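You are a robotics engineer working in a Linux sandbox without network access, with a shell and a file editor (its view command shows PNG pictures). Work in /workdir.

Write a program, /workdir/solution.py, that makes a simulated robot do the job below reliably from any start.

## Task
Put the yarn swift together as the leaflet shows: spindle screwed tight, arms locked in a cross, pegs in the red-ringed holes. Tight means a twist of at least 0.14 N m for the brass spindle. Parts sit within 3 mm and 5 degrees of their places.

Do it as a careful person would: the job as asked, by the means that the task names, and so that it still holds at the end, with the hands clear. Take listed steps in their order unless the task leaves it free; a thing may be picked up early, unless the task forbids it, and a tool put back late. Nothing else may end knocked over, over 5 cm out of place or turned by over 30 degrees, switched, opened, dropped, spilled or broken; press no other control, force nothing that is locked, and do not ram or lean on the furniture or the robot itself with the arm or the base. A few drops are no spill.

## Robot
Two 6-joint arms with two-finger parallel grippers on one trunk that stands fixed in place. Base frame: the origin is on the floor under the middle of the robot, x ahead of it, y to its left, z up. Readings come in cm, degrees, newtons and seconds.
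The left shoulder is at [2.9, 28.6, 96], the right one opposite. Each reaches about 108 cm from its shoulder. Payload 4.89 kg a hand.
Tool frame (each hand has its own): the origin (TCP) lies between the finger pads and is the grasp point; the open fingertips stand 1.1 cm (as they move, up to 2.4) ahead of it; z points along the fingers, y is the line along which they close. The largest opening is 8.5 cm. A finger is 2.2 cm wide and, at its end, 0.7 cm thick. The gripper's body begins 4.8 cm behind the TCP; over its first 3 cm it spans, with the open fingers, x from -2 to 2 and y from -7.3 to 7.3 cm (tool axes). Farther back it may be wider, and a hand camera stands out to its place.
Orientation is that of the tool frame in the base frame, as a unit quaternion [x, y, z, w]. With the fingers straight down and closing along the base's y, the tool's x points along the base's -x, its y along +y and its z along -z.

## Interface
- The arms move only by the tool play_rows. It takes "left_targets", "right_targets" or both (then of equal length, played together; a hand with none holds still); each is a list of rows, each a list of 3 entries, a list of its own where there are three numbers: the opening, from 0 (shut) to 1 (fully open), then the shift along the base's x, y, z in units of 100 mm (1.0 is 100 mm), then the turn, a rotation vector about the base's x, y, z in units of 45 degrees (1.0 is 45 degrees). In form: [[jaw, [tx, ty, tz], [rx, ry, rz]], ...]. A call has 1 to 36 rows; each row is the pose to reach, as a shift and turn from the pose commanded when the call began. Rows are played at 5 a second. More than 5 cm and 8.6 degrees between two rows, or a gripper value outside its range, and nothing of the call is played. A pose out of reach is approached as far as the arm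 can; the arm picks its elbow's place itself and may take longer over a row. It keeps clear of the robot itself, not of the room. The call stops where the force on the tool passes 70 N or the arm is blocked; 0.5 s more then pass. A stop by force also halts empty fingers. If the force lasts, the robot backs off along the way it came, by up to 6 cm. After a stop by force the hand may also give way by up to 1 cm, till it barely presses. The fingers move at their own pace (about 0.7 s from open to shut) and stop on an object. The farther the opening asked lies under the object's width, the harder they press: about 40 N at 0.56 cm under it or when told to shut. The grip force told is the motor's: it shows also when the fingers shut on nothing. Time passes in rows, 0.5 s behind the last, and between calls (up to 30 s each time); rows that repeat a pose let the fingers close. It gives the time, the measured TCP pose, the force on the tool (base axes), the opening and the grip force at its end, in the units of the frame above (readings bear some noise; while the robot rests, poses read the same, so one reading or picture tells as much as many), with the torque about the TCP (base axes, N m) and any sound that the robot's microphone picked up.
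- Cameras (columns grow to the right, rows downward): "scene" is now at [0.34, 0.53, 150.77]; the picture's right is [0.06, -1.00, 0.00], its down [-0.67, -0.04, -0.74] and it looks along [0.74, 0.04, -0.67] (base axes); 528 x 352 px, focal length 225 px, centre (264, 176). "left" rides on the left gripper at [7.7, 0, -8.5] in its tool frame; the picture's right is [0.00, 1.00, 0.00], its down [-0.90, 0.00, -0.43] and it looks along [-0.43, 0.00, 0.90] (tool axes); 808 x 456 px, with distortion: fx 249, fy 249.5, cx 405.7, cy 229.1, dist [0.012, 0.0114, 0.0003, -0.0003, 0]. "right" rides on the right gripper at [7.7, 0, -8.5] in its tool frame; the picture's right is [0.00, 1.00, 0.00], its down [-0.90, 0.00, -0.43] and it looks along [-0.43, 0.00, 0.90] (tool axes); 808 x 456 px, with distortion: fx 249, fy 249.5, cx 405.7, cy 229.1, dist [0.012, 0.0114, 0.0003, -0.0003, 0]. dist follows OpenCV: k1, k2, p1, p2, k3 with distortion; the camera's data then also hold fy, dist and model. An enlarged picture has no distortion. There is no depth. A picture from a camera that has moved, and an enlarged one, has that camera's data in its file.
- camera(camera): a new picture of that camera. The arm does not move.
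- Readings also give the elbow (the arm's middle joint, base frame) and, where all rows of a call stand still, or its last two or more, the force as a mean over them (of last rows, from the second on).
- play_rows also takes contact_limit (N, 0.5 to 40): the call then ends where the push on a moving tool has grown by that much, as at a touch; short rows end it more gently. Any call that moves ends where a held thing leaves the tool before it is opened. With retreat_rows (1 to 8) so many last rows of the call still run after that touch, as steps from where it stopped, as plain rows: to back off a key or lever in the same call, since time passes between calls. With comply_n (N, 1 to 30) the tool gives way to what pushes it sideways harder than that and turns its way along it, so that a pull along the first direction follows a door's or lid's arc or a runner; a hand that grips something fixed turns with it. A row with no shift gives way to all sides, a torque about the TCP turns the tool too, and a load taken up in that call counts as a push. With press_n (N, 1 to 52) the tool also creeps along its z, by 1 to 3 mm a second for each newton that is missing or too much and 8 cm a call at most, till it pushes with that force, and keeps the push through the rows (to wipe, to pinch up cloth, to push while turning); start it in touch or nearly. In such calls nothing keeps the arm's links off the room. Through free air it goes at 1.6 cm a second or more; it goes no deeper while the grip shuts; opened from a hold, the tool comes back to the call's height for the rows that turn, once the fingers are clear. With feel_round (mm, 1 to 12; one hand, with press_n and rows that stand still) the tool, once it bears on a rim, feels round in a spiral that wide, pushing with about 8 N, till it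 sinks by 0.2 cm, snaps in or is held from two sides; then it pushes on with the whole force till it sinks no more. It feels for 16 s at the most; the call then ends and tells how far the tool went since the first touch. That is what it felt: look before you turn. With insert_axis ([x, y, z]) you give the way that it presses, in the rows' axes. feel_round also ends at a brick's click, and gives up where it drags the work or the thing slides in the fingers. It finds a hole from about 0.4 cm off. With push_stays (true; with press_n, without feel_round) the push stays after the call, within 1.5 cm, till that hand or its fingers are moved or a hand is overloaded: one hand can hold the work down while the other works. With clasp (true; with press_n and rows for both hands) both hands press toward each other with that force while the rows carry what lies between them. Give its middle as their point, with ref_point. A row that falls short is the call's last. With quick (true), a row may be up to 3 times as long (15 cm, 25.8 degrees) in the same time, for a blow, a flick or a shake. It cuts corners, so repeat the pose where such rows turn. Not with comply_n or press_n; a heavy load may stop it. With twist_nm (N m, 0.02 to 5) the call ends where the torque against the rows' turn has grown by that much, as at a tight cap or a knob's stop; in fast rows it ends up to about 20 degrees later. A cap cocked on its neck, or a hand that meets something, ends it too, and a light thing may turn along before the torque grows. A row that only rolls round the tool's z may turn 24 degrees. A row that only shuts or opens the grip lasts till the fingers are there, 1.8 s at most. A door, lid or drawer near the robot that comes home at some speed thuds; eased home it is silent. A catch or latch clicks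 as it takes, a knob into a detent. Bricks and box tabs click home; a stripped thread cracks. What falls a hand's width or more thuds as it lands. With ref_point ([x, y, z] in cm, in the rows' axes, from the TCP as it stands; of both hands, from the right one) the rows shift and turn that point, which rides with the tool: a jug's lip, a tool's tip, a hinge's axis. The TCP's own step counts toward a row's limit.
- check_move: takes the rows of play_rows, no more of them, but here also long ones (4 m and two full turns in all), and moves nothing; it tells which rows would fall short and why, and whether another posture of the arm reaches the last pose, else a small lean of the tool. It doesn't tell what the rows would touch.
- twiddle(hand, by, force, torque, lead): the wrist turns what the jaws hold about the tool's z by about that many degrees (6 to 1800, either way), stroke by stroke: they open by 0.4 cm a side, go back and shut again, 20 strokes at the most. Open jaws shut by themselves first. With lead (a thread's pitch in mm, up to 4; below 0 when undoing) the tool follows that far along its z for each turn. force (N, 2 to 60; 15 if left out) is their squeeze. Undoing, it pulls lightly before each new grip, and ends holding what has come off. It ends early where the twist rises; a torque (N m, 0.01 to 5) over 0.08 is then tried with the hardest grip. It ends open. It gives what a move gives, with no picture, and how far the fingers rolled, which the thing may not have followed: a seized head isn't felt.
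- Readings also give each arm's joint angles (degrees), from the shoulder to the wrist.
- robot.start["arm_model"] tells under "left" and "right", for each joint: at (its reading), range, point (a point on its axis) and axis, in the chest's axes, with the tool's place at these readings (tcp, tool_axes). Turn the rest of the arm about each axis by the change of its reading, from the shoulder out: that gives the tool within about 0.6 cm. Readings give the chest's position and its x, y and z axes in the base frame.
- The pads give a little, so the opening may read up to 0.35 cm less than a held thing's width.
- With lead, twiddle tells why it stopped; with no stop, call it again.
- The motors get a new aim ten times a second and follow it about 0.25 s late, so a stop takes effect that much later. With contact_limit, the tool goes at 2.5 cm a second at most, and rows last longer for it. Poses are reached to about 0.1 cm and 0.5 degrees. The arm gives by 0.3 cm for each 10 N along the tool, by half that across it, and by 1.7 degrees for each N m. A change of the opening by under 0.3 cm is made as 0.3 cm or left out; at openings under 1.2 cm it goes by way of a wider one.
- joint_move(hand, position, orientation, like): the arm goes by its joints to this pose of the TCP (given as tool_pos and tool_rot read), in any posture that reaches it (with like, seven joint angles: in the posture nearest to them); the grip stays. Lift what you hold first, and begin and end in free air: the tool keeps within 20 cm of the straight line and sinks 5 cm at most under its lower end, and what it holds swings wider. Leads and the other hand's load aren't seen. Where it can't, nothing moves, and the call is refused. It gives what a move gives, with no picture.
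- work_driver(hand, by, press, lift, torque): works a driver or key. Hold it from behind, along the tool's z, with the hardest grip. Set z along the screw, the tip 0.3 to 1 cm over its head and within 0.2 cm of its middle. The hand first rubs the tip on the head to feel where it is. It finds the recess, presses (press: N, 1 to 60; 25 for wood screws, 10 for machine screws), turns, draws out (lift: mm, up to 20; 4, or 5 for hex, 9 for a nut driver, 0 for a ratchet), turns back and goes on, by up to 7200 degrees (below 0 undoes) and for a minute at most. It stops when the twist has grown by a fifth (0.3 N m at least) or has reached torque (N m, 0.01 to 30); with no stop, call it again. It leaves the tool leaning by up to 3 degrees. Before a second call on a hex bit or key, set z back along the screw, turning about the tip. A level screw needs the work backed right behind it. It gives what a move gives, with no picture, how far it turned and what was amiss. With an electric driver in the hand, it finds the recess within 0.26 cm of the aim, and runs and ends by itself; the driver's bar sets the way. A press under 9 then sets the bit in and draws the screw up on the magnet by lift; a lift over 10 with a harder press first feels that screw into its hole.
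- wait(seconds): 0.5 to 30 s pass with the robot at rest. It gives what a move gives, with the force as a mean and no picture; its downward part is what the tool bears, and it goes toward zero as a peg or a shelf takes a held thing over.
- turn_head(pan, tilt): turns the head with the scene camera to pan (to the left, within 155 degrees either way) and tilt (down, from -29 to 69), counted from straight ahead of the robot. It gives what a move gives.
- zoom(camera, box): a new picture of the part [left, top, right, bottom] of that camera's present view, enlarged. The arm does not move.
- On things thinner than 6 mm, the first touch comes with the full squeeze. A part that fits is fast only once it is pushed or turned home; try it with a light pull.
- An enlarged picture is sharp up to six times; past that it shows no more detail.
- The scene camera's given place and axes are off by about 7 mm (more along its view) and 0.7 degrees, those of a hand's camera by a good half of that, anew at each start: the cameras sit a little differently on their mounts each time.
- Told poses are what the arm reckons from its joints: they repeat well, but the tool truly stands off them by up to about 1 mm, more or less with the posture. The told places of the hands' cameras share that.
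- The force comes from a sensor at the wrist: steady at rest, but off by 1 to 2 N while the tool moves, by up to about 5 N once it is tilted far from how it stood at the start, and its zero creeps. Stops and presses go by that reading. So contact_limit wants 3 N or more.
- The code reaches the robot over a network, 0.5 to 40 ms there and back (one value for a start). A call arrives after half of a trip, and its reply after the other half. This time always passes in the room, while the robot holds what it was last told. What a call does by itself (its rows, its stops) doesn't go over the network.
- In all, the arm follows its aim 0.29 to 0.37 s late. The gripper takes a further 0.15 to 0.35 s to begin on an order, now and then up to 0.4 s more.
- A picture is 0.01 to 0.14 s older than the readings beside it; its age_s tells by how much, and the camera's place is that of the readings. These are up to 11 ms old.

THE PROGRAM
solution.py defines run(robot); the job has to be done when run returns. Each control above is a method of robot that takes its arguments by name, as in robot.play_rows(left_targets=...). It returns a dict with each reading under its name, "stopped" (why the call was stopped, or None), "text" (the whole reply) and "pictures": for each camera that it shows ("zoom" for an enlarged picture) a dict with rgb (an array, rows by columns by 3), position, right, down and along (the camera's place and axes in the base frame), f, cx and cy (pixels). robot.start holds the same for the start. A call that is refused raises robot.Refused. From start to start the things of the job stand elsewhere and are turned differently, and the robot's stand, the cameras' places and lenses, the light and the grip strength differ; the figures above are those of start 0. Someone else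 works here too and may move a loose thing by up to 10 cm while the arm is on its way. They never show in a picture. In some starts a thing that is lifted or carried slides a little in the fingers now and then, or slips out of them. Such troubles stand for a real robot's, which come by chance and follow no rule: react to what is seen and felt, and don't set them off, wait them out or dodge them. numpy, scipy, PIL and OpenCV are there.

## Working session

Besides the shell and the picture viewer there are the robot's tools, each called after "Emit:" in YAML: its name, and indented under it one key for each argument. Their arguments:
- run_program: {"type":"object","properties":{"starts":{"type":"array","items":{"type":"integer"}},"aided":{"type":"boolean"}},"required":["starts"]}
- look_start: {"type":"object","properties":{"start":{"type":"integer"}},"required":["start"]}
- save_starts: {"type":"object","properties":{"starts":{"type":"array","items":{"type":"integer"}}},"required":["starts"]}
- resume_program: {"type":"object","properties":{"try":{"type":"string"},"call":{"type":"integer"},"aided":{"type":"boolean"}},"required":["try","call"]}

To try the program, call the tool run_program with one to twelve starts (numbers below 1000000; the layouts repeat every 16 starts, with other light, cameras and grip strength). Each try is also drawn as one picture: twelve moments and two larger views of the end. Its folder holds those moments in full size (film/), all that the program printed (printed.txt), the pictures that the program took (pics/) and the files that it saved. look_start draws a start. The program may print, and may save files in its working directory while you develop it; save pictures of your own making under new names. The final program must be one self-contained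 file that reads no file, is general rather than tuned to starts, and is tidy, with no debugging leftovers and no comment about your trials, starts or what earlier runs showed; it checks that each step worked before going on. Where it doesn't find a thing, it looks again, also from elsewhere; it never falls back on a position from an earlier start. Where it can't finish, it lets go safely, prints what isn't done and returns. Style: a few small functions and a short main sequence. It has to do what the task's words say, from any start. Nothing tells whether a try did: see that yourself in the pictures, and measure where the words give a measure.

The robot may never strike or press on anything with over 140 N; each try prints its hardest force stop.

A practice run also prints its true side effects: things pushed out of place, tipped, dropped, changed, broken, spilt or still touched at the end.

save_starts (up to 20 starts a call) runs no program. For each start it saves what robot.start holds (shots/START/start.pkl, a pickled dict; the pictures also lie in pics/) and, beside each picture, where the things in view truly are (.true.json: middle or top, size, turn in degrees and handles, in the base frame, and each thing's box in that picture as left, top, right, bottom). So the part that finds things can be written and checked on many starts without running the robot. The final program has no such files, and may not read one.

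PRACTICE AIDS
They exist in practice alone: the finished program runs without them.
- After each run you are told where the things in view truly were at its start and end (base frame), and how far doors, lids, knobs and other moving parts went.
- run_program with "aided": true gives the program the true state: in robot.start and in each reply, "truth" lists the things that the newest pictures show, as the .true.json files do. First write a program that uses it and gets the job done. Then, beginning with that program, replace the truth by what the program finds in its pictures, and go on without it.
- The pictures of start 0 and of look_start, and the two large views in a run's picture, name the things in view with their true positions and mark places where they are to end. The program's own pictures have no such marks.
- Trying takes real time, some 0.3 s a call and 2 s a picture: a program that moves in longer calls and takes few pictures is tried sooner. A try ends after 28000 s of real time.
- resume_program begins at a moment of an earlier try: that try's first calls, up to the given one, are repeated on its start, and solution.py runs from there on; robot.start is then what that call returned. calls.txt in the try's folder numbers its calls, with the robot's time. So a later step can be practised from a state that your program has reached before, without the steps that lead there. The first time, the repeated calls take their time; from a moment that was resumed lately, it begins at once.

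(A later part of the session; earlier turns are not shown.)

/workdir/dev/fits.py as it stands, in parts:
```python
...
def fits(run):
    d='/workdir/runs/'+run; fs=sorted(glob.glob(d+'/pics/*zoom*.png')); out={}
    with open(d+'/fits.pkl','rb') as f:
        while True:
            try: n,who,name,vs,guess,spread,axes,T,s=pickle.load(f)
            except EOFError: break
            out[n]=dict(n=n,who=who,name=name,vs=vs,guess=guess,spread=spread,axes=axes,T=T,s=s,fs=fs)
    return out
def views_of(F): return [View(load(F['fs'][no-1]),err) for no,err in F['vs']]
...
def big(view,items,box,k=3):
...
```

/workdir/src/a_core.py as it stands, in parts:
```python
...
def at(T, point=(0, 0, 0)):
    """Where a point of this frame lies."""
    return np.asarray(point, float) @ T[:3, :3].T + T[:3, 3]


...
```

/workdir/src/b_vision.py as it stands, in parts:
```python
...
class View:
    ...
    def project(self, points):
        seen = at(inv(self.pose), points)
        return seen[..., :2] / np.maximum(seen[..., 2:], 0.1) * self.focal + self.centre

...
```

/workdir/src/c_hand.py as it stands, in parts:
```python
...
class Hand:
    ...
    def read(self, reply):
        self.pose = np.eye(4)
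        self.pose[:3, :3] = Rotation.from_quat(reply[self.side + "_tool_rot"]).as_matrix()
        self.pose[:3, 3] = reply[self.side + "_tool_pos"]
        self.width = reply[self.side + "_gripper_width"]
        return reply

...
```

```bash
cd /workdir && cat src/d_bench.py src/e_grips.py
```

```text
# ---------------------------------------------------------------- the work place

STATIONS = [(80, 42), (80, 24), (82, 6)]
MORE_STATIONS = [(68, 48), (68, 26), (68, 4), (86, 56), (88, 30)]
CALIBRATION_VIEWS = [  # back, aside, up, roll, lean outwards, lean sideways
    (12, 0, 20, -90, 0, 0), (8, 0, 11, -160, 0, 0), (8, 0, 11, -80, 0, 0), (8, 0, 11, 0, 0, 0), (8, 0, 11, 80, 0, 0),
    (8, 0, 11, 160, 0, 0), (5, 7, 10, 0, 10, 15), (4, 0, 10, 0, 25, 0), (5, -7, 10, 0, 10, -15)]


class Bench:
    """Both hands, and what they know of the things on the bench."""

    def __init__(self, robot):
        self.robot, self.hands = robot, [Hand(robot, "left"), Hand(robot, "right")]
        self.floor, self.boss = BENCH_GUESS, None
        self.loose = []  # (part, pose) of what lies about
        self.fitted = {}  # poses of spindle, ring and arms on the foot
        self.pegged = set()  # numbers of the red holes that hold a peg
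        self.solid = []  # points of the peg rack, and of whatever else the fingers have met

    def other(self, hand):
        return self.hands[hand is self.hands[0]]

    def nearest(self, point):
        return min(self.hands, key=lambda hand: gap(hand.base, point))

    def seat(self, part, yaw=0, hand=None):
        """The pose of a part on the foot's axis."""
        return pose([*self.boss[:2], (hand.boss_level if hand else self.boss[2]) + part.seat], yaw * Z)

    def yaw(self, part):
        return bearing(self.fitted[part][:3, 0])

    def hole(self, number, hand=None):
        """The pose of a peg in one of the red holes."""
        return self.seat(PEG, self.yaw(PALE) + 90 * number, hand) @ pose(RED_HOLE * X)

    def obstacles(self, without=None):
        things = [(part, T) for part, T in self.loose if T is not without] + list(self.fitted.items())
        things += [(PEG, self.hole(number)) for number in self.pegged]
        if self.boss is not None:
            things.append((FOOT, pose(self.boss)))
        return np.concatenate([np.zeros((1, 3)), *self.solid] + [at(T, part.body) for part, T in things])

    def move(self, hand, goal, alone=True):
        """Takes a hand and its load to a pose, no higher than it needs to pass over everything."""
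        if alone:
            self.park(self.other(hand))
        stops, outline = [hand.pose, goal], corners(hand_boxes(hand.width))
        if hand.part:
            load = at(hand.held, hand.part.body)
            outline = np.r_[outline, load[::3]]
        if hand.part in (PALE, DARK):  # kept off the leaflet: drawn back first, and turned last
            overhang = max(at(hand.pose, load)[:, 0].max() - self.boss[0] - ARM_HALF[0], 0)
            stops[1:1] = [pose(-overhang * X) @ hand.pose, hand.drawn_in(pose(at(goal) - at(hand.pose)) @ hand.pose)]
        swept = np.concatenate([at(T, outline) - T[2, 3] * Z for ends in zip(stops, stops[1:]) for T in hand.route(*ends)[0]])
        things = self.obstacles()
        pairs = cKDTree(swept[:, :2]).sparse_distance_matrix(cKDTree(things[:, :2]), 3.0, output_type="ndarray")
        height = (things[pairs["j"], 2] - swept[pairs["i"], 2]).max(initial=self.floor + 2 - swept[:, 2].min())
        height += 1.5 if hand.part else 3
        for T in stops:
            hand.go(hand.drawn_in(raised(T, height - T[2, 3])) if T[2, 3] < height else T)
        hand.go(goal)

    def park(self, hand):
        if gap(at(hand.pose), at(hand.home)) > 2:
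            self.move(hand, hand.home, alone=False)

    def view_from(self, hand, T, points):
        """A picture from this pose, or from as much higher and nearer as things and reach demand."""
        things = self.obstacles()
        while clearance(hand.drawn_in(T), FULL_OPENING, things) < 3:
            T = raised(T, 1)
        hand.open_to(FULL_OPENING)
        self.move(hand, hand.drawn_in(T))
        return hand.look(points)

    def overview(self, hand, stations):
        views = []
        for x, y in stations:
            T = frame([x, y * hand.sign, self.floor + 25], -Z, -X)
            T = turned(T, -8 * Y, at(T))
            views.append(self.view_from(hand, T, at(T, box_body((12, 32, 0)) + 25 * Z)))
        return views

    def inspect(self, part, guess, spread, hand=None):
        """The pose of a part from two close views, or None where it is not there."""
        body = at(guess, part.body)
        top = np.array([*body.mean(0)[:2], body[:, 2].max()])
        hand = hand or self.nearest(top)
        out = hand.outward(top)
        views = [self.view_from(hand, hand.upright(top - 5 * out + side * np.cross(Z, out) + 8 * Z), body)
                 for side in (4, -4)]
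        T, score = locate(part.shape, views, guess, spread)
        return T if score > SEEN else None

    def find_foot(self):
        views = []
        for stations, hand in product((STATIONS[2:], STATIONS[:2] + MORE_STATIONS), self.hands):
            views += self.overview(hand, stations)
            for T in search(FOOT, views, self.floor, 1):
                self.boss = at(T)
                return
        raise Failed("the foot is not to be seen")

    def calibrate(self, hand):
        """Works out how a hand's camera really sits, from views of the hole in the boss from all round."""
        out = hand.outward(self.boss)
        across, sights = np.cross(Z, out), []
        for back, aside, up, roll, lean, sway in CALIBRATION_VIEWS:
            T = hand.upright(self.boss - back * out + aside * across + up * Z, roll)
            view = self.view_from(hand, turned(T, -lean * across - sway * out, at(T)), self.boss + box_body((2, 2, 0)))
            T, score = locate(BOSS, [view], pose(self.boss), [2, 2, 1.5, 0, 0, 0])
            if score > SEEN:
                T, _ = locate(BOSS_HOLE, [view], T, [0.1, 0.1, 0, 0, 0, 0])
                sights.append((view.told, unit(at(inv(view.pose), at(T)))))

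        def misses(x):
            off = [np.cross(ray, at(inv(told @ pose(x[3:6], x[6:])), x[:3])) for told, ray in sights]
            return np.r_[np.ravel(off) / 0.02, x[3:] / 0.45]

        fit = least_squares(misses, np.r_[self.boss, np.zeros(6)], loss="soft_l1", f_scale=2)
        if (np.linalg.norm(fit.fun[:-6].reshape(-1, 3), axis=1) < 4).sum() < len(CALIBRATION_VIEWS) - 1:
            raise Failed("the views of the foot do not agree")
        self.boss, hand.boss_level, hand.mount_error = fit.x[:3], fit.x[2], pose(fit.x[3:6], fit.x[6:])
        self.floor = hand.boss_level - BOSS_HEIGHT

    def survey(self, stations=STATIONS):
        """Looks over the bench for the foot and for everything that is not on it yet."""
        views = [view for hand in self.hands for view in self.overview(hand, stations)]
        for T in search(FOOT, views, self.floor, 1):
            self.boss[:2] = at(T)[:2]
        for part in self.fitted:
            self.fitted[part] = self.seat(part, self.yaw(part))
        if PALE in self.fitted:
            T, _ = locate(PALE.shape, views, self.fitted[PALE], [1, 1, 0.3, 0, 0, 90])
            yaw = self.yaw(PALE) + wrapped(bearing(T[:3, 0]) + 90 * (not is_pale(views, T)) - self.yaw(PALE), 180)
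            self.fitted.update({part: self.seat(part, yaw + 90 * (part is DARK)) for part in {PALE, DARK} & set(self.fitted)})
        self.loose, pegs = [], 4 - len(self.pegged)
        for part in (BLOCK, SPINDLE, RING, PALE, DARK, PEG, LYING_PEG):
            count = pegs if part in (PEG, LYING_PEG) else int(part not in self.fitted)
            taken = [pose(self.boss)] + [self.hole(number) for number in self.pegged]
            found = search(part, views, self.floor, count, taken) if count else []
            self.loose += [(part, T) for T in found]
            if part is PEG:
                pegs -= len(found)
                self.solid += [at(pose(at(T) - 0.7 * Z), BLOCK.body) for T in found]


# ---------------------------------------------------------------- taking and placing

def holds(points, pitches, depth):
    """Tool poses in a part's frame, closing along its y, with a point that far ahead of the TCP.

    With no pitch the fingers point down and the camera is towards x; a pitch above zero lowers the camera.
    """
    return [pose(point, pitch * Y) @ pose(turn=180 * X) @ pose(-depth * Z) for point in points for pitch in pitches]


ARM_GRIPS = holds(np.outer((4.5, 6.5, 8.5, 10.5), -X), (0, -12, 12, -24), 1.6), 180, (0, 5, -5, 10, -10)
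GRIPS = {  # holds, the step in which they can go round the part's z, skews about its x that the squeeze takes out
    SPINDLE: (holds([(0, 0, 0)], (90, 78, 102), 1.0), 10, (0, 12, -12)),
    RING: (holds([(0, 0, 0)], (0, -12, -24), 1.8), 15, (0,)),
    PALE: ARM_GRIPS,
    DARK: ARM_GRIPS,
    PEG: (holds([PEG_HEAD * Z], (0, 10, 18, 26, 32, 38), 0.3), 15, (0,)),
    LYING_PEG: (holds([5 * Z], (35, 45, 55), 1.5), 10, (0,)),
}
SPARE_OPENING = 1.2


def strain(bench, hand, T, opening, things):
    """How awkward a tool pose is, for its lean, roll, reach and tight room."""
    lean = angle_between(T[:3, 2], -Z)
    if lean > 58:
        return np.inf
    spare, roll, forearm = hand.posture(T)
    spare = min(spare, hand.posture(raised(T, 5))[0])
    if spare < 0.5 or abs(roll) > 168 or forearm < bench.floor + 13:
        return np.inf
    return (lean / 25) ** 2 + (roll / 150) ** 2 + 0.5 / spare + 1 / (clearance(T, opening, things) + 0.1)


def plan(bench, part, T, goals, hands):
    """The easiest way to take a part at T and bring it to one of the goals, which are (cost, pose).

    Returns the hand, its pose for the grip, the part's pose in it and the goal.
    """
    grips, step, skews = GRIPS[part]
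    opening, things = part.width + SPARE_OPENING, bench.obstacles(without=T)
    tips, bottom = corners(hand_boxes(opening)[:1]), at(T, part.body)[:, 2].min()
    best, least = None, np.inf
    for hand, hold in product(hands, grips):
        placing, goal = min(((cost + strain(bench, hand, goal @ hold, opening, things), goal) for cost, goal in goals),
                            key=lambda option: option[0], default=(0, None))
        placing += (hold[0, 3] / 8) ** 2
        for spin, skew in product(range(0, 360, step), skews) if placing < least else ():
            aligned = T @ pose(turn=spin * Z) @ pose(turn=skew * X)
            lift = max(bottom + 0.12 - at(aligned @ hold, tips)[:, 2].min(), 0)
            tool = raised(aligned @ hold, lift)
            cost = placing + lift + abs(skew) / 8 + strain(bench, hand, tool, opening, things)
            if cost < least:
                best, least = (hand, tool, inv(tool) @ aligned, goal), cost
    if best is None:
        raise Failed(f"no hand can bring the {part.name} to its place")
    return best


def pick(bench, part, goals, hands=None):
    """Takes a loose part in a grip that suits one of the goals. Returns the hand and that goal."""
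    places = [T for kind, T in bench.loose if kind is part]
    if not places:
        raise Failed(f"the {part.name} is not to be seen")
    T = bench.inspect(part, places[0], [1.2, 1.2, 0.8, part.tilt, part.tilt, 6])
    bench.loose = [(kind, place) for kind, place in bench.loose if place is not places[0]]
    if T is None:
        raise Failed(f"the {part.name} is no longer where it was")
    bench.loose.append((part, T))
    hand, tool, held, goal = plan(bench, part, T, goals, hands or bench.hands)
    hand.open_to(part.width + SPARE_OPENING)
    bench.move(hand, backed_off(tool, 5))
    now, score = locate(part.shape, [hand.look(at(T, part.body))], T, [0.8, 0.8, 0.1, 0, 0, 3 * (part.rest[2] < 360)])
    if score < SEEN:
        raise Failed(f"the {part.name} is no longer where it was")
    tool = now @ inv(T) @ tool
    hand.go(backed_off(tool, 3), 0.05)
    if hand.touch(tool, 5) > 0.4:
        bench.solid.append(at(hand.pose, corners(hand_boxes(hand.width)[:1])))
        raise Failed(f"something is in the way of the fingers at the {part.name}")
    hand.grip(LYING_PEG if part is PEG else part, held, part.width)
    hand.taken_at = hand.pose
    bench.loose.pop()
    hand.go(raised(hand.pose, 2.5))
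    return hand, goal


def lower(bench, hand, goal, rise, aim):
    """Brings the held part down to its goal from that far above. Tells whether it got there.

    aim(hand, goal) corrects the goal by a look at it, taken with the part held aside.
    """
    things = bench.obstacles()
    above = raised(goal, rise) @ inv(hand.held)
    aside = min((above @ pose(side * Y) for side in (4.5, -4.5)), key=lambda T: strain(bench, hand, T, hand.width, things))
    bench.move(hand, hand.drawn_in(aside))
    goal = aim(bench, hand, goal)
    hand.check_hold()
    hand.go(raised(goal, rise) @ inv(hand.held), 0.02)
    if hand.touch(raised(goal, -0.1) @ inv(hand.held)) < 0.5:
        return goal
    hand.go(raised(hand.pose, rise))
    return None


def let_go(hand):
    hand.open_to(hand.width + SPARE_OPENING)
    hand.go(hand.drawn_in(backed_off(hand.pose, 5), 0.3))
```

```bash
cd /workdir && cat src/f_steps.py dev/log.py dev/ev.py dev/sub.py dev/fits.py dev/sp1.py
```

```text
# ---------------------------------------------------------------- the steps of the leaflet

PITCH_MM, TIGHT = 1.0, 0.22
RESTS_ON = {RING: SPINDLE, PALE: RING, DARK: PALE}


def aim_at_axis(bench, hand, goal):
    """The goal, set over the middle of what the held part goes on, and across the pale arm."""
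    below = RESTS_ON.get(hand.part, FOOT)
    guess = bench.seat(below, bench.yaw(PALE) if below is PALE else 0, hand)
    view = hand.look(at(guess, box_body((2, 2, 0)) if below is FOOT else below.body))
    spread = [0.7, 0.7, 0.1, 0, 0, 15 * (below is PALE)]
    T, score = locate(BOSS if below is FOOT else below.shape, [view], guess, spread)
    if score < SEEN:
        raise Failed(f"the {below.name} is not where it was")
    if below is PALE:
        bench.fitted[PALE] = T
        goal = turned(goal, wrapped(bench.yaw(PALE) + 90 - bearing(goal[:3, 0]), 180) * Z, at(goal))
    return pose((at(T) - at(goal)) * [1, 1, 0]) @ goal


def aim_at_hole(bench, hand, goal):
    """The goal, set on the red ring."""
    guess = pose(at(goal))
    T, score = locate(RED_RING, [hand.look(at(guess, box_body((2.5, 2.5, 0))))], guess, [2, 2, 0.2, 0, 0, 0])
    if score < SEEN:
        raise Failed("the red ring is not where it was")
    return pose(at(T) - at(goal)) @ goal


def set_down(bench, hand, goal, rise, aim):
    for _ in range(3):
        reached = lower(bench, hand, goal, rise, aim)
        if reached is not None:
            return reached
    raise Failed(f"the {hand.part.name} does not go down into its place")


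def sits(bench, part, seat, hand=None, sag=0.25):
    """Whether a close look shows a part level and in its seat; the arms of the cross are noted anew."""
    T = bench.inspect(part, seat, [0.8, 0.8, 1.0, 6, 6, 10], hand)
    if T is None or gap(at(T), at(seat)) > 0.3 or abs(T[2, 3] - seat[2, 3]) > sag or angle_between(T[:3, 2], Z) > 4:
        return False
    if part is not PEG:
        bench.fitted[part] = T
    return True


def prepare(bench):
    bench.find_foot()
    for hand in bench.hands:
        if hand.boss_level is None:
            bench.calibrate(hand)
    bench.survey()


def hand_over(bench, giver, taker):
    """Passes the spindle on, so that the taker holds it by the end of its pin."""
    meeting = frame(bench.boss + [-5, -12 * taker.sign, 8], np.array([0, taker.sign, 1]), np.array([0, -taker.sign, 1]))
    bench.move(giver, meeting @ inv(giver.held))
    taker.open_to(3)
    grip = frame(at(meeting, 3.9 * Z), -meeting[:3, 2], -X)
    bench.move(taker, grip @ pose(-7 * Z), alone=False)
    giver.check_hold()
    giver.go(meeting @ inv(giver.held), 0.05)
    if taker.touch(grip, 6) > 0.3:
        raise Failed("the hands met at the hand-over")
    taker.grip(SPINDLE, inv(taker.pose) @ meeting, 0.9)
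    giver.open_to(SPINDLE.width + 2)
    giver.go(giver.pose @ pose(-8 * Z))


def catch_thread(hand):
    """Gives the spindle its first turn without letting go. Tells whether it then withstands a light pull."""
    hand.stay(press_n=8, feel_round=3)
    lever = at(hand.pose) - at(hand.pose @ hand.held)
    turns = np.outer(np.linspace(-8, -288, 36), Z)
    hand.play(pose(turn=turns)[:, :3, :3] @ lever - lever, turns, press_n=6, twist_nm=0.15)
    return hand.touch(raised(hand.pose, 0.6), 3) > 0.25


def start_spindle(bench):
    taker = max(bench.hands, key=lambda hand: min(hand.posture(hand.upright(bench.boss + 9 * Z))[0], 1) + hand.sign / 9)
    giver, _ = pick(bench, SPINDLE, [], [bench.other(taker)])
    hand_over(bench, giver, taker)
    tip_on_boss = np.array([*bench.boss[:2], taker.boss_level - STUB_TIP])
    for _ in range(3):
        goal = frame(tip_on_boss, Z, (taker.upright(tip_on_boss, 145) @ taker.held)[:3, 0])
        set_down(bench, taker, goal, 2.0, aim_at_axis)
        if catch_thread(taker):
            bench.fitted[SPINDLE] = bench.seat(SPINDLE)
            return let_go(taker)
    raise Failed("the thread does not catch")


def tighten_spindle(bench):
    hand = max(bench.hands, key=lambda hand: min(hand.posture(hand.upright(bench.boss + 9 * Z))[0], 1) + hand.sign / 9)
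    T = bench.inspect(SPINDLE, raised(bench.seat(SPINDLE), 0.4), [0.5, 0.5, 0.8, 2, 2, 0], hand)
    if T is None:
        raise Failed("the spindle does not stand in the foot")
    grip = hand.upright(at(T) + 1.9 * Z)
    hand.open_to(SPINDLE.width + SPARE_OPENING)
    bench.move(hand, raised(grip, 5.5))
    if hand.touch(grip) > 0.3:
        raise Failed("something is in the way of the fingers at the knob")
    stop = None
    while not stop and hand.pose[2, 3] - FINGERTIP > hand.boss_level + 0.25:
        room = hand.pose[2, 3] - FINGERTIP - hand.boss_level - 0.15
        turn = min(3600 * room / PITCH_MM, 1800)
        stop = hand.read(bench.robot.twiddle(hand=hand.side, by=turn, force=20, torque=TIGHT, lead=PITCH_MM))["stopped"]
    let_go(hand)
    if "torque asked" not in (stop or "") or not sits(bench, SPINDLE, bench.seat(SPINDLE, 0, hand), hand, 0.15):
        raise Failed("the spindle is not tight on the boss")


def arm_goals(bench, part):
    """The ways an arm may lie on the pin: off the other loose parts, and with all holes in easy reach."""
    if part is DARK:
        return [(0, bench.seat(DARK, bench.yaw(PALE) + turn)) for turn in (90, -90)]
    pegs = [at(T) for kind, T in bench.loose if kind is PEG]
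    hand = bench.nearest(np.mean(pegs or [bench.boss], 0))
    best = bearing(bench.boss - hand.base) - 45 * hand.sign
    others = np.concatenate([np.zeros((1, 3))] + [at(T, kind.body) for kind, T in bench.loose if kind in (DARK, PEG)])
    goals = [(turn, bench.seat(PALE, best + turn + end)) for turn in range(-40, 41, 10) for end in (0, 180)]
    return [((turn / 25) ** 2 + 3 * max(2.5 - cdist(at(T, PALE.body)[:, :2], others[:, :2]).min(), 0), T) for turn, T in goals]


def slip_on(bench, part):
    """Puts the ring or an arm over the pin."""
    goals = [(0, bench.seat(RING, yaw)) for yaw in range(0, 360, 15)] if part is RING else arm_goals(bench, part)
    hand, goal = pick(bench, part, goals)
    rise = SPINDLE.seat + PIN_TOP + 1 - part.seat - part.body[:, 2].min()
    bench.fitted[part] = set_down(bench, hand, bench.seat(part, bearing(goal[:3, 0]), hand), rise, aim_at_axis)
    let_go(hand)
    if not sits(bench, part, bench.fitted.pop(part), hand):
        raise Failed(f"the {part.name} does not sit in its place")


def set_peg(bench):
    """Puts a peg into the empty red hole that is farthest off."""
    part = PEG if any(kind is PEG for kind, _ in bench.loose) else LYING_PEG
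    number = max(set(range(4)) - bench.pegged, key=lambda n: gap(at(bench.hole(n)), bench.hands[0].base))
    hand, goal = pick(bench, part, [(0, bench.hole(number) @ pose(turn=yaw * Z)) for yaw in range(0, 360, 15)])
    seat = set_down(bench, hand, raised(goal, hand.boss_level - bench.boss[2]), 2.6, aim_at_hole)
    bench.pegged.add(number)
    let_go(hand)
    if not sits(bench, PEG, seat, hand):
        bench.pegged.remove(number)
        raise Failed("the peg does not stand in its hole")


def tidy_up(bench):
    """Sets down what a hand still holds, and takes both hands away."""
    for hand in bench.hands:
        if hand.part and hand.width > 0.5 and hand.taken_at is not None:
            bench.move(hand, raised(hand.taken_at, 3), alone=False)
            hand.touch(raised(hand.taken_at, -0.5))
        hand.open_to(hand.width + SPARE_OPENING)
        bench.park(hand)


def attempt(bench, step, *arguments):
    for tries in range(4):
        try:
            if tries:
                tidy_up(bench)
                bench.survey()
            step(bench, *arguments)
            return True
        except (Failed, bench.robot.Refused) as trouble:
            print(f"{step.__name__}: {trouble}")
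    return False


def run(robot):
    bench = Bench(robot)
    steps = [(prepare,), (start_spindle,), (tighten_spindle,), (slip_on, RING), (slip_on, PALE), (slip_on, DARK)]
    for step in steps + [(set_peg,)] * 4:
        if not attempt(bench, *step):
            print("Not done")
            break
    tidy_up(bench)


# ---- development logging
import time as _time, sys as _sys, pickle as _pickle
np.set_printoptions(precision=2, suppress=True, linewidth=200)
_n = [0]; _last = {}
def _rgb(view):
    c = view.colour; l, a, b = c[..., 0], c[..., 1] / 1.5, c[..., 2] / 1.2
    g = l - (a - b) / 3
    return np.uint8(np.clip(np.exp(np.dstack([g - b, g, g + a])) - 25, 0, 255))
def _name(shape):
    for k, v in globals().items():
        if v is shape or (isinstance(v, Part) and v.shape is shape): return k
_locate = locate
def locate(shape, views, guess, spread, axes=None):
    T, s = _locate(shape, views, guess, spread, axes)
    who = _sys._getframe(1).f_code.co_name
    if who in ('search',) or (who == 'calibrate' and s > 0.45): return T, s
    _n[0] += 1
    A = np.eye(4) if axes is None else axes
    print(f"  #{_n[0]} t{_last.get('t')} {who} {_name(shape)} score {s:.2f} at {at(T)} moved {A[:3,:3].T@(at(T)-at(guess))} turned {A[:3,:3].T@turn_between(guess,T)} pics {[v.no for v in views]}")
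    ims = []
    for view in views[:2]:
        img = _rgb(view)
        pts, px, nr, sh = (a[0] for a in view.trace(shape, T[None]))
        sh = sh & ~shape.hidden(pts, at(inv(T), at(view.pose)))
        for p, n in zip(px[sh], nr[sh]):
            t = np.array([n[1], -n[0]]) * 2
            cv2.line(img, tuple(np.int32((p - t) * 16)), tuple(np.int32((p + t) * 16)), (255, 0, 255), 1, cv2.LINE_AA, 4)
        cv2.putText(img, f"{_n[0]} {who} {_name(shape)} {s:.2f}", (5, 28), 0, 1.0, (0, 255, 255), 2)
        ims.append(img)
    cv2.imwrite(f"fit{_n[0]:03d}.jpg", ims[-1], [1, 85])
    with open('fits.pkl', 'ab') as f:
        _pickle.dump((_n[0], who, _name(shape), [(v.no, v.err) for v in views], guess, spread, axes, T, s), f)
    return T, s
_vinit = View.__init__; _pics = [0]
def _init(self, picture, err):
    _vinit(self, picture, err); _pics[0] += 1; self.no, self.err = _pics[0], err
View.__init__ = _init
_read = Hand.read
def _rd(self, reply):
    _last['t'] = reply.get('t'); r = _read(self, reply)
    if reply.get('stopped'):
        print(f"  t{reply.get('t')} {self.side} STOP at {at(self.pose)} w {self.width} F {reply[self.side+'_force']} T {reply[self.side+'_ft_torque']}: {reply['stopped'][:150]}")
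    for line in reply.get('text', '').split('\n'):
        if any(k in line for k in ('sound', 'heard', 'rolled', 'first touch', 'short')): print('     ', line[:200])
    return r
Hand.read = _rd
def _wrap(owner, name, show):
    f = owner[name] if isinstance(owner, dict) else getattr(owner, name)
    def g(*a, **k):
        t = _time.process_time(); r = f(*a, **k)
        print(f"  t{_last.get('t')} {name} ({_time.process_time()-t:.1f}s): {show(a, r)}"); return r
    g.__name__ = name
    if isinstance(owner, dict): owner[name] = g
    else: setattr(owner, name, g)
_wrap(Bench, 'survey', lambda a, r: f"boss {a[0].boss} " + ' '.join(f"{p.name}{at(T)}" for p, T in a[0].loose))
_wrap(Bench, 'calibrate', lambda a, r: f"{a[1].side} boss {a[0].boss} err {at(a[1].mount_error)} {turn_between(np.eye(4),a[1].mount_error)}")
_wrap(Hand, 'touch', lambda a, r: f"{a[0].side} short {r:.2f} at {at(a[0].pose)} miss {at(a[0].pose)-at(a[1])}")
_wrap(Hand, 'grip', lambda a, r: f"{a[0].side} {a[1].name} width {a[0].width}")
_wrap(globals(), 'plan', lambda a, r: f"{a[1].name} {r[0].side} tool {at(r[1])} z {r[1][:3,2]} posture {np.array(r[0].posture(r[1]))} held {at(r[2])} clear {clearance(r[1],a[1].width+1.2,a[0].obstacles(a[2])):.1f}" + ('' if r[3] is None else f" goal {at(r[3])} yaw {bearing(r[3][:3,0]):.0f} posture {np.array(r[0].posture(r[3]@inv(r[2])))}"))
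_attempt = attempt
def attempt(bench, step, *a):
    print(f"== t{_last.get('t')} cpu {_time.process_time():.0f} {step.__name__} {[getattr(x,'name',x) for x in a]}")
    return _attempt(bench, step, *a)
import sys,re,glob
for d in sorted(glob.glob('/workdir/runs/%s_*'%sys.argv[1])):
    print('##',d.split('/')[-1])
    for l in open(d+'/printed.txt'):
        if not l.startswith((' ','==')) or 'out of reach' in l or ('STOP' in l and not any(k in l for k in ('as much as was asked','it sank','torque asked'))): print('   ',l.strip()[:200])
def sub(p,pairs):
    p='/workdir/src/'+p; s=open(p).read()
    for a,b in pairs:
        if isinstance(a,tuple):
            i=s.index(a[0]); j=s.index(a[1],i) if a[1] else len(s); s=s[:i]+b+s[j:]
        else:
            assert a in s,(p,a); s=s.replace(a,b)
    open(p,'w').write(s)
from lab import *
from tools import load
def fits(run):
    d='/workdir/runs/'+run; fs=sorted(glob.glob(d+'/pics/*zoom*.png')); out={}
    with open(d+'/fits.pkl','rb') as f:
        while True:
            try: n,who,name,vs,guess,spread,axes,T,s=pickle.load(f)
            except EOFError: break
            out[n]=dict(n=n,who=who,name=name,vs=vs,guess=guess,spread=spread,axes=axes,T=T,s=s,fs=fs)
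    return out
def views_of(F): return [View(load(F['fs'][no-1]),err) for no,err in F['vs']]
def shape_of(F):
    o=globals()[F['name']]; return getattr(o,'shape',o)
def big(view,items,box,k=3):
    img=rgb_of(view); x0,y0,x1,y1=box
    img=cv2.resize(img[y0:y1,x0:x1],None,fx=k,fy=k,interpolation=cv2.INTER_CUBIC)
    for shape,T in items:
        pts,px,nr,sh=(a[0] for a in view.trace(shape,T[None])); sh=sh&~shape.hidden(pts,at(inv(T),at(view.pose)))
        for p,n in zip(px[sh],nr[sh]):
            p=(p-[x0,y0]+0.5)*k-0.5; t=np.array([n[1],-n[0]])*4
            cv2.line(img,tuple(np.int32((p-t)*16)),tuple(np.int32((p+t)*16)),(255,0,255),1,cv2.LINE_AA,4)
    return img
from fits import *
F=fits('013_start14'); ims=[]
v=views_of(F[3])[0]; ims.append(big(v,[(SPINDLE.shape,F[3]['guess'])],(220,40,590,440),2))
ims.append(big(v,[(SPINDLE.shape,F[3]['T'])],(220,40,590,440),2))
v=views_of(F[6])[0]; ims.append(big(v,[(SPINDLE.shape,F[6]['T'])],(220,50,590,450),2))
cv2.imwrite('/workdir/v/a.png',np.hstack(ims))
```

```bash
cd /workdir && ls runs | tail -8; ls runs/013_start0 | head -20; cat dev/lab.py dev/tools.py; grep -n "SPINDLE" runs/013_start{0,14,2,9}/printed.txt | cut -c1-220; ls shots | head -30; python3 -c "
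import json,glob
f=sorted(glob.glob('shots/0/pics/*scene*.true.json'))[0]
print(open(f).read()[:2500])"
```

```text
011_start11
011_start2
011_start7
012_start0
013_start0
013_start14
013_start2
013_start9
calls.txt
film
film.png
fit001.jpg
fit002.jpg
fit003.jpg
fit004.jpg
fit005.jpg
fit006.jpg
fit007.jpg
fit008.jpg
fit009.jpg
fit010.jpg
fit011.jpg
fit012.jpg
fit013.jpg
fit014.jpg
fit015.jpg
fit016.jpg
fit017.jpg
import sys,pickle,glob,time
sys.path.insert(0,'/workdir/dev'); sys.path.insert(0,'/workdir')
import os
_src=''.join(open(f).read() for f in sorted(glob.glob('/workdir/src/*.py')))
exec(compile(_src,'sol','exec'))
np.set_printoptions(precision=3,suppress=True,linewidth=170)
def tr(T,name):
    T=T['things'] if isinstance(T,dict) else T
    return [t for t in T if name in t['name']]
def rgb_of(view):
    c=view.colour; l,a,b=c[...,0],c[...,1]/1.5,c[...,2]/1.2
    g=l-(a-b)/3
    return np.uint8(np.clip(np.exp(np.dstack([g-b,g,g+a]))-25,0,255))
def draw(view,items,img=None,text=''):
    img=rgb_of(view) if img is None else img
    for shape,T in items:
        pts,px,nr,sh=(a[0] for a in view.trace(shape,T[None]))
        sh=sh&~shape.hidden(pts,at(inv(T),at(view.pose)))
        for p,n in zip(px[sh],nr[sh]):
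            t=np.array([n[1],-n[0]])*2
            cv2.line(img,tuple(np.int32((p-t)*16)),tuple(np.int32((p+t)*16)),(255,0,255),1,cv2.LINE_AA,4)
    cv2.putText(img,text,(5,22),0,0.7,(0,255,255),2)
    return img
def sheet(ims,out,cols=3,scale=0.66):
    ims=[cv2.resize(i,(int(808*scale),int(455*scale)),interpolation=cv2.INTER_AREA) for i in ims]
    while len(ims)%cols: ims.append(ims[0]*0)
    cv2.imwrite(out,np.vstack([np.hstack(ims[i:i+cols]) for i in range(0,len(ims),cols)]))
import json, cv2, numpy as np
def load(path):
    path=path[:-4] if path.endswith('.png') else path
    p=json.load(open(path+'.json'))
    for k in ('position','right','down','along','dist'):
        if k in p: p[k]=np.array(p[k],float)
    p['rgb']=cv2.imread(path+'.png')[:,:,::-1].copy(); return p
def bp(p,uv,z):
    uv=np.asarray(uv,float); d=p['along']+((uv[...,0]-p['cx'])/p['f'])[...,None]*p['right']+((uv[...,1]-p['cy'])/p.get('fy',p['f']))[...,None]*p['down']
    return p['position']+d*((z-p['position'][2])/d[...,2])[...,None]
runs/013_start0/printed.txt:6:  #1 t146.5 inspect SPINDLE score 0.54 at [ 82.65 -22.1   76.56] moved [ 0.03 -0.05 -0.02] turned [ 0.98  0.67 -0.21] pics [26, 27]
runs/013_start0/printed.txt:8:  #2 t153.9 pick SPINDLE score 0.55 at [ 82.66 -22.13  76.52] moved [ 0.01 -0.03 -0.04] turned [-0.   -0.   -0.63] pics [28]
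runs/013_start0/printed.txt:11:  #3 t178.0 check_hold SPINDLE score 0.52 at [76.59 -8.8  86.08] moved [-0.12 -0.06  0.3 ] turned [ 0.   -1.23  0.17] pics [29]
runs/013_start0/printed.txt:12:  #4 t178.0 check_hold SPINDLE score 0.53 at [76.58 -8.72 86.07] moved [-0.16 -0.06  0.36] turned [ 0.   -1.    0.05] pics [29]
runs/013_start0/printed.txt:16:  #6 t204.5 check_hold SPINDLE score 0.45 at [77.86  0.37 81.34] moved [-0.08  0.    0.37] turned [-0.03  0.51  0.  ] pics [31]
runs/013_start0/printed.txt:17:  #7 t204.5 check_hold SPINDLE score 0.30 at [77.16  1.32 82.88] moved [-1.27  0.   -1.17] turned [ -0.03 -17.16  -0.  ] pics [31]
runs/013_start0/printed.txt:24:  #8 t245.5 inspect SPINDLE score 0.53 at [81.46  3.06 79.58] moved [-0.05  0.07  0.23] turned [-0.11 -0.09  0.  ] pics [32, 33]
runs/013_start0/printed.txt:29:  #9 t403.9 inspect SPINDLE score 0.48 at [81.5   3.03 78.92] moved [-0.    0.04 -0.  ] turned [-0.19 -0.35  1.43] pics [34, 35]
runs/013_start0/printed.txt:36:  #12 t435.9 aim_at_axis SPINDLE score 0.42 at [81.5   3.03 78.97] moved [0.   0.04 0.02] turned [0. 0. 0.] pics [39]
runs/013_start14/printed.txt:6:  #1 t151.4 inspect SPINDLE score 0.55 at [78.35 -9.51 76.48] moved [-0.04 -0.   -0.1 ] turned [-0.67 -0.57  0.47] pics [26, 27]
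runs/013_start14/printed.txt:8:  #2 t158.8 pick SPINDLE score 0.51 at [78.36 -9.47 76.47] moved [ 0.01  0.05 -0.01] turned [ 0.    0.   -0.67] pics [28]
runs/013_start14/printed.txt:11:  #3 t179.1 check_hold SPINDLE score 0.53 at [76.52 -8.68 86.05] moved [-0.18  0.05  0.28] turned [-0.01 -0.69 -0.25] pics [29]
runs/013_start14/printed.txt:12:  #4 t179.1 check_hold SPINDLE score 0.47 at [76.55 -8.9  86.08] moved [-0.04  0.02  0.11] turned [-0.   -4.66 -0.09] pics [29]
runs/013_start14/printed.txt:16:  #6 t204.6 check_hold SPINDLE score 0.45 at [77.83  0.52 81.14] moved [-0.2   0.    0.53] turned [ 0.01  1.46 -0.  ] pics [31]
runs/013_start14/printed.txt:17:  #7 t204.6 check_hold SPINDLE score 0.33 at [77.92  0.37 81.91] moved [-0.03  0.03 -0.24] turned [ 0.33 -8.55  0.03] pics [31]
runs/013_start14/printed.txt:22:  #8 t251.7 inspect SPINDLE score 0.10 at [81.08  3.32 78.94] moved [-0.51  0.34 -0.35] turned [1.74 0.44 0.  ] pics [32, 33]
runs/013_start14/printed.txt:25:  #9 t315.8 inspect SPINDLE score 0.10 at [81.12  3.32 78.94] moved [-0.49  0.37 -0.35] turned [0.37 0.62 0.  ] pics [40, 41]
runs/013_start14/printed.txt:28:  #10 t377.1 inspect SPINDLE score 0.10 at [81.13  3.34 78.89] moved [-0.47  0.39 -0.4 ] turned [ 1.64 -1.02  0.  ] pics [48, 49]
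runs/013_start14/printed.txt:31:  #11 t440.2 inspect SPINDLE score 0.10 at [81.13  3.36 78.97] moved [-0.48  0.41 -0.32] turned [0.15 1.28 0.  ] pics [56, 57]
runs/013_start2/printed.txt:6:  #1 t148.8 inspect SPINDLE score 0.51 at [ 79.74 -19.31  76.57] moved [-0.01  0.04 -0.02] turned [-0.45 -0.38 -0.33] pics [26, 27]
runs/013_start2/printed.txt:8:  #2 t159.5 pick SPINDLE score 0.46 at [ 79.72 -19.32  76.56] moved [-0.01 -0.01 -0.01] turned [-0.   -0.    0.82] pics [28]
runs/013_start2/printed.txt:11:  #3 t179.2 check_hold SPINDLE score 0.16 at [76.55 -3.76 86.13] moved [-0.25  0.07  0.18] turned [-0.04 -2.38 -0.1 ] pics [29]
runs/013_start2/printed.txt:12:  #4 t179.2 check_hold SPINDLE score 0.15 at [76.54 -4.5  87.47] moved [-0.36  0.08 -1.35] turned [-0.07  5.04  0.06] pics [29]
runs/013_start2/printed.txt:17:  #5 t255.9 inspect SPINDLE score 0.53 at [ 79.57 -19.45  76.56] moved [-0.01  0.02 -0.04] turned [ 1.33 -0.96 -0.47] pics [36, 37]
runs/013_start2/printed.txt:19:  #6 t266.3 pick SPINDLE score 0.47 at [ 79.56 -19.46  76.56] moved [-0.01 -0.01 -0.  ] turned [-0.    0.    0.37] pics [38]
runs/013_start2/printed.txt:22:  #7 t287.3 check_hold SPINDLE score 0.19 at [76.49 -4.1  86.35] moved [-0.04  0.12 -0.19] turned [-0.07 -2.32 -0.1 ] pics [39]
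runs/013_start2/printed.txt:23:  #8 t287.3 check_hold SPINDLE score 0.15 at [76.52 -3.74 86.15] moved [-0.24  0.09  0.16] turned [-0.07 -1.53 -0.04] pics [39]
runs/013_start2/printed.txt:28:  #9 t368.3 inspect SPINDLE score 0.54 at [ 79.25 -19.74  76.62] moved [ 0.02  0.04 -0.03] turned [-0.51  0.35 -0.02] pics [46, 47]
runs/013_start2/printed.txt:30:  #10 t379.0 pick SPINDLE score 0.48 at [ 79.25 -19.72  76.61] moved [-0.    0.02 -0.  ] turned [-0.   -0.    0.61] pics [48]
runs/013_start2/printed.txt:33:  #11 t399.9 check_hold SPINDLE score 0.13 at [76.49 -3.61 86.14] moved [-0.35  0.08  0.26] turned [-0.09  2.08  0.1 ] pics [49]
runs/013_start2/printed.txt:34:  #12 t399.9 check_hold SPINDLE score 0.17 at [76.47 -3.26 85.93] moved [-0.53  0.1   0.64] turned [-0.08  7.05 -0.04] pics [49]
runs/013_start2/printed.txt:39:  #13 t483.7 inspect SPINDLE score 0.55 at [ 78.88 -20.09  76.5 ] moved [ 0.01  0.01 -0.07] turned [-0.31  0.09 -0.52] pics [56, 57]
runs/013_start2/printed.txt:41:  #14 t494.3 pick SPINDLE score 0.54 at [ 78.9  -20.11  76.51] moved [ 0.01 -0.01  0.01] turned [ 0.   -0.    0.52] pics [58]
runs/013_start2/printed.txt:44:  #15 t515.6 check_hold SPINDLE score 0.09 at [76.65 -3.77 86.13] moved [-0.15 -0.09  0.17] turned [ 0.07 -2.78 -0.01] pics [59]
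runs/013_start2/printed.txt:45:  #16 t515.6 check_hold SPINDLE score 0.26 at [76.56 -4.1  87.73] moved [-1.04  0.02 -1.21] turned [ 0.   18.17  0.1 ] pics [59]
runs/013_start9/printed.txt:6:  #1 t154.7 inspect SPINDLE score 0.48 at [ 77.38 -23.18  76.45] moved [ 0.03  0.01 -0.01] turned [ 1.85 -6.98  0.64] pics [26, 27]
runs/013_start9/printed.txt:8:  #2 t169.5 pick SPINDLE score 0.55 at [ 77.44 -23.19  76.42] moved [ 0.06 -0.01 -0.03] turned [ 0.   -0.   -0.32] pics [28]
runs/013_start9/printed.txt:11:  #3 t197.6 check_hold SPINDLE score 0.15 at [81.59  9.64 86.38] moved [-0.2   0.06  0.35] turned [-0.04 -3.25  0.14] pics [29]
runs/013_start9/printed.txt:12:  #4 t197.6 check_hold SPINDLE score 0.11 at [81.62 10.56 88.21] moved [-1.19  0.09 -1.44] turned [-0.04  7.04  0.18] pics [29]
0
1
10
11
12
13
14
15
2
3
4
5
6
7
8
9
{"time_s": 0.0, "things": [{"name": "bearing ring", "centre": [77.5, -28.5, 76.3], "size": [3.6, 3.6, 0.8], "yaw": -90.0, "tilt": 0, "foot_top_z": [75.9, 76.7], "box": [330, 184, 338, 191]}, {"name": "pale swift arm", "centre": [96.9, 12.9, 76.0], "size": [36.0, 3.2, 1.8], "yaw": -85.0, "tilt": 0, "foot_top_z": [75.1, 76.9], "box": [215, 156, 283, 163]}, {"name": "dark swift arm", "centre": [94.5, -27.2, 76.0], "size": [36.0, 3.2, 1.8], "yaw": 77.0, "tilt": 0, "foot_top_z": [75.1, 76.9], "box": [291, 156, 362, 174]}, {"name": "yarn peg", "centre": [76.5, 38.0, 80.3], "size": [1.7, 1.7, 10.1], "yaw": -90.0, "tilt": 0, "foot_top_z": [75.3, 85.4], "box": [187, 168, 194, 184]}, {"name": "yarn peg", "centre": [76.5, 33.2, 80.3], "size": [1.7, 1.7, 10.1], "yaw": -90.0, "tilt": 0, "foot_top_z": [75.3, 85.4], "box": [197, 169, 204, 184]}, {"name": "yarn peg", "centre": [76.5, 28.4, 80.3], "size": [1.7, 1.7, 10.1], "yaw": -90.0, "tilt": 0, "foot_top_z": [75.3, 85.4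], "box": [208, 169, 214, 185]}, {"name": "yarn peg", "centre": [76.5, 23.6, 80.3], "size": [1.7, 1.7, 10.1], "yaw": -90.0, "tilt": 0, "foot_top_z": [75.3, 85.4], "box": [219, 169, 224, 185]}, {"name": "brass spindle", "centre": [83.4, -23.3, 76.5], "size": [2.8, 2.8, 6.2], "yaw": -53.0, "tilt": 90, "foot_top_z": [75.1, 77.9], "box": [316, 176, 327, 182]}, {"name": "swift foot", "centre": [81.5, 3.0, 76.6], "size": [15.0, 15.0, 3.0], "yaw": -90.0, "tilt": 0, "foot_top_z": [75.1, 78.1], "box": [251, 169, 282, 192]}]}
```

```bash
cd /workdir/dev && cat > sp2.py <<'E'
from fits import *
F=fits('013_start0'); ims=[]
for n,i in ((8,0),(9,1),(1,0),(2,0),(3,0),(6,0)):
    v=views_of(F[n])[i]; c=v.project(at(F[n]['T'],(0,0,1.3))).astype(int)
    x0=int(np.clip(c[0]-200,0,408)); y0=int(np.clip(c[1]-200,0,55))
    ims.append(big(v,[],(x0,y0,x0+400,y0+400),1.6))
cv2.imwrite('/workdir/v/a.png',np.vstack([np.hstack(ims[:3]),np.hstack(ims[3:])]))
E
python3 sp2.py
```

```text
(no output)
```

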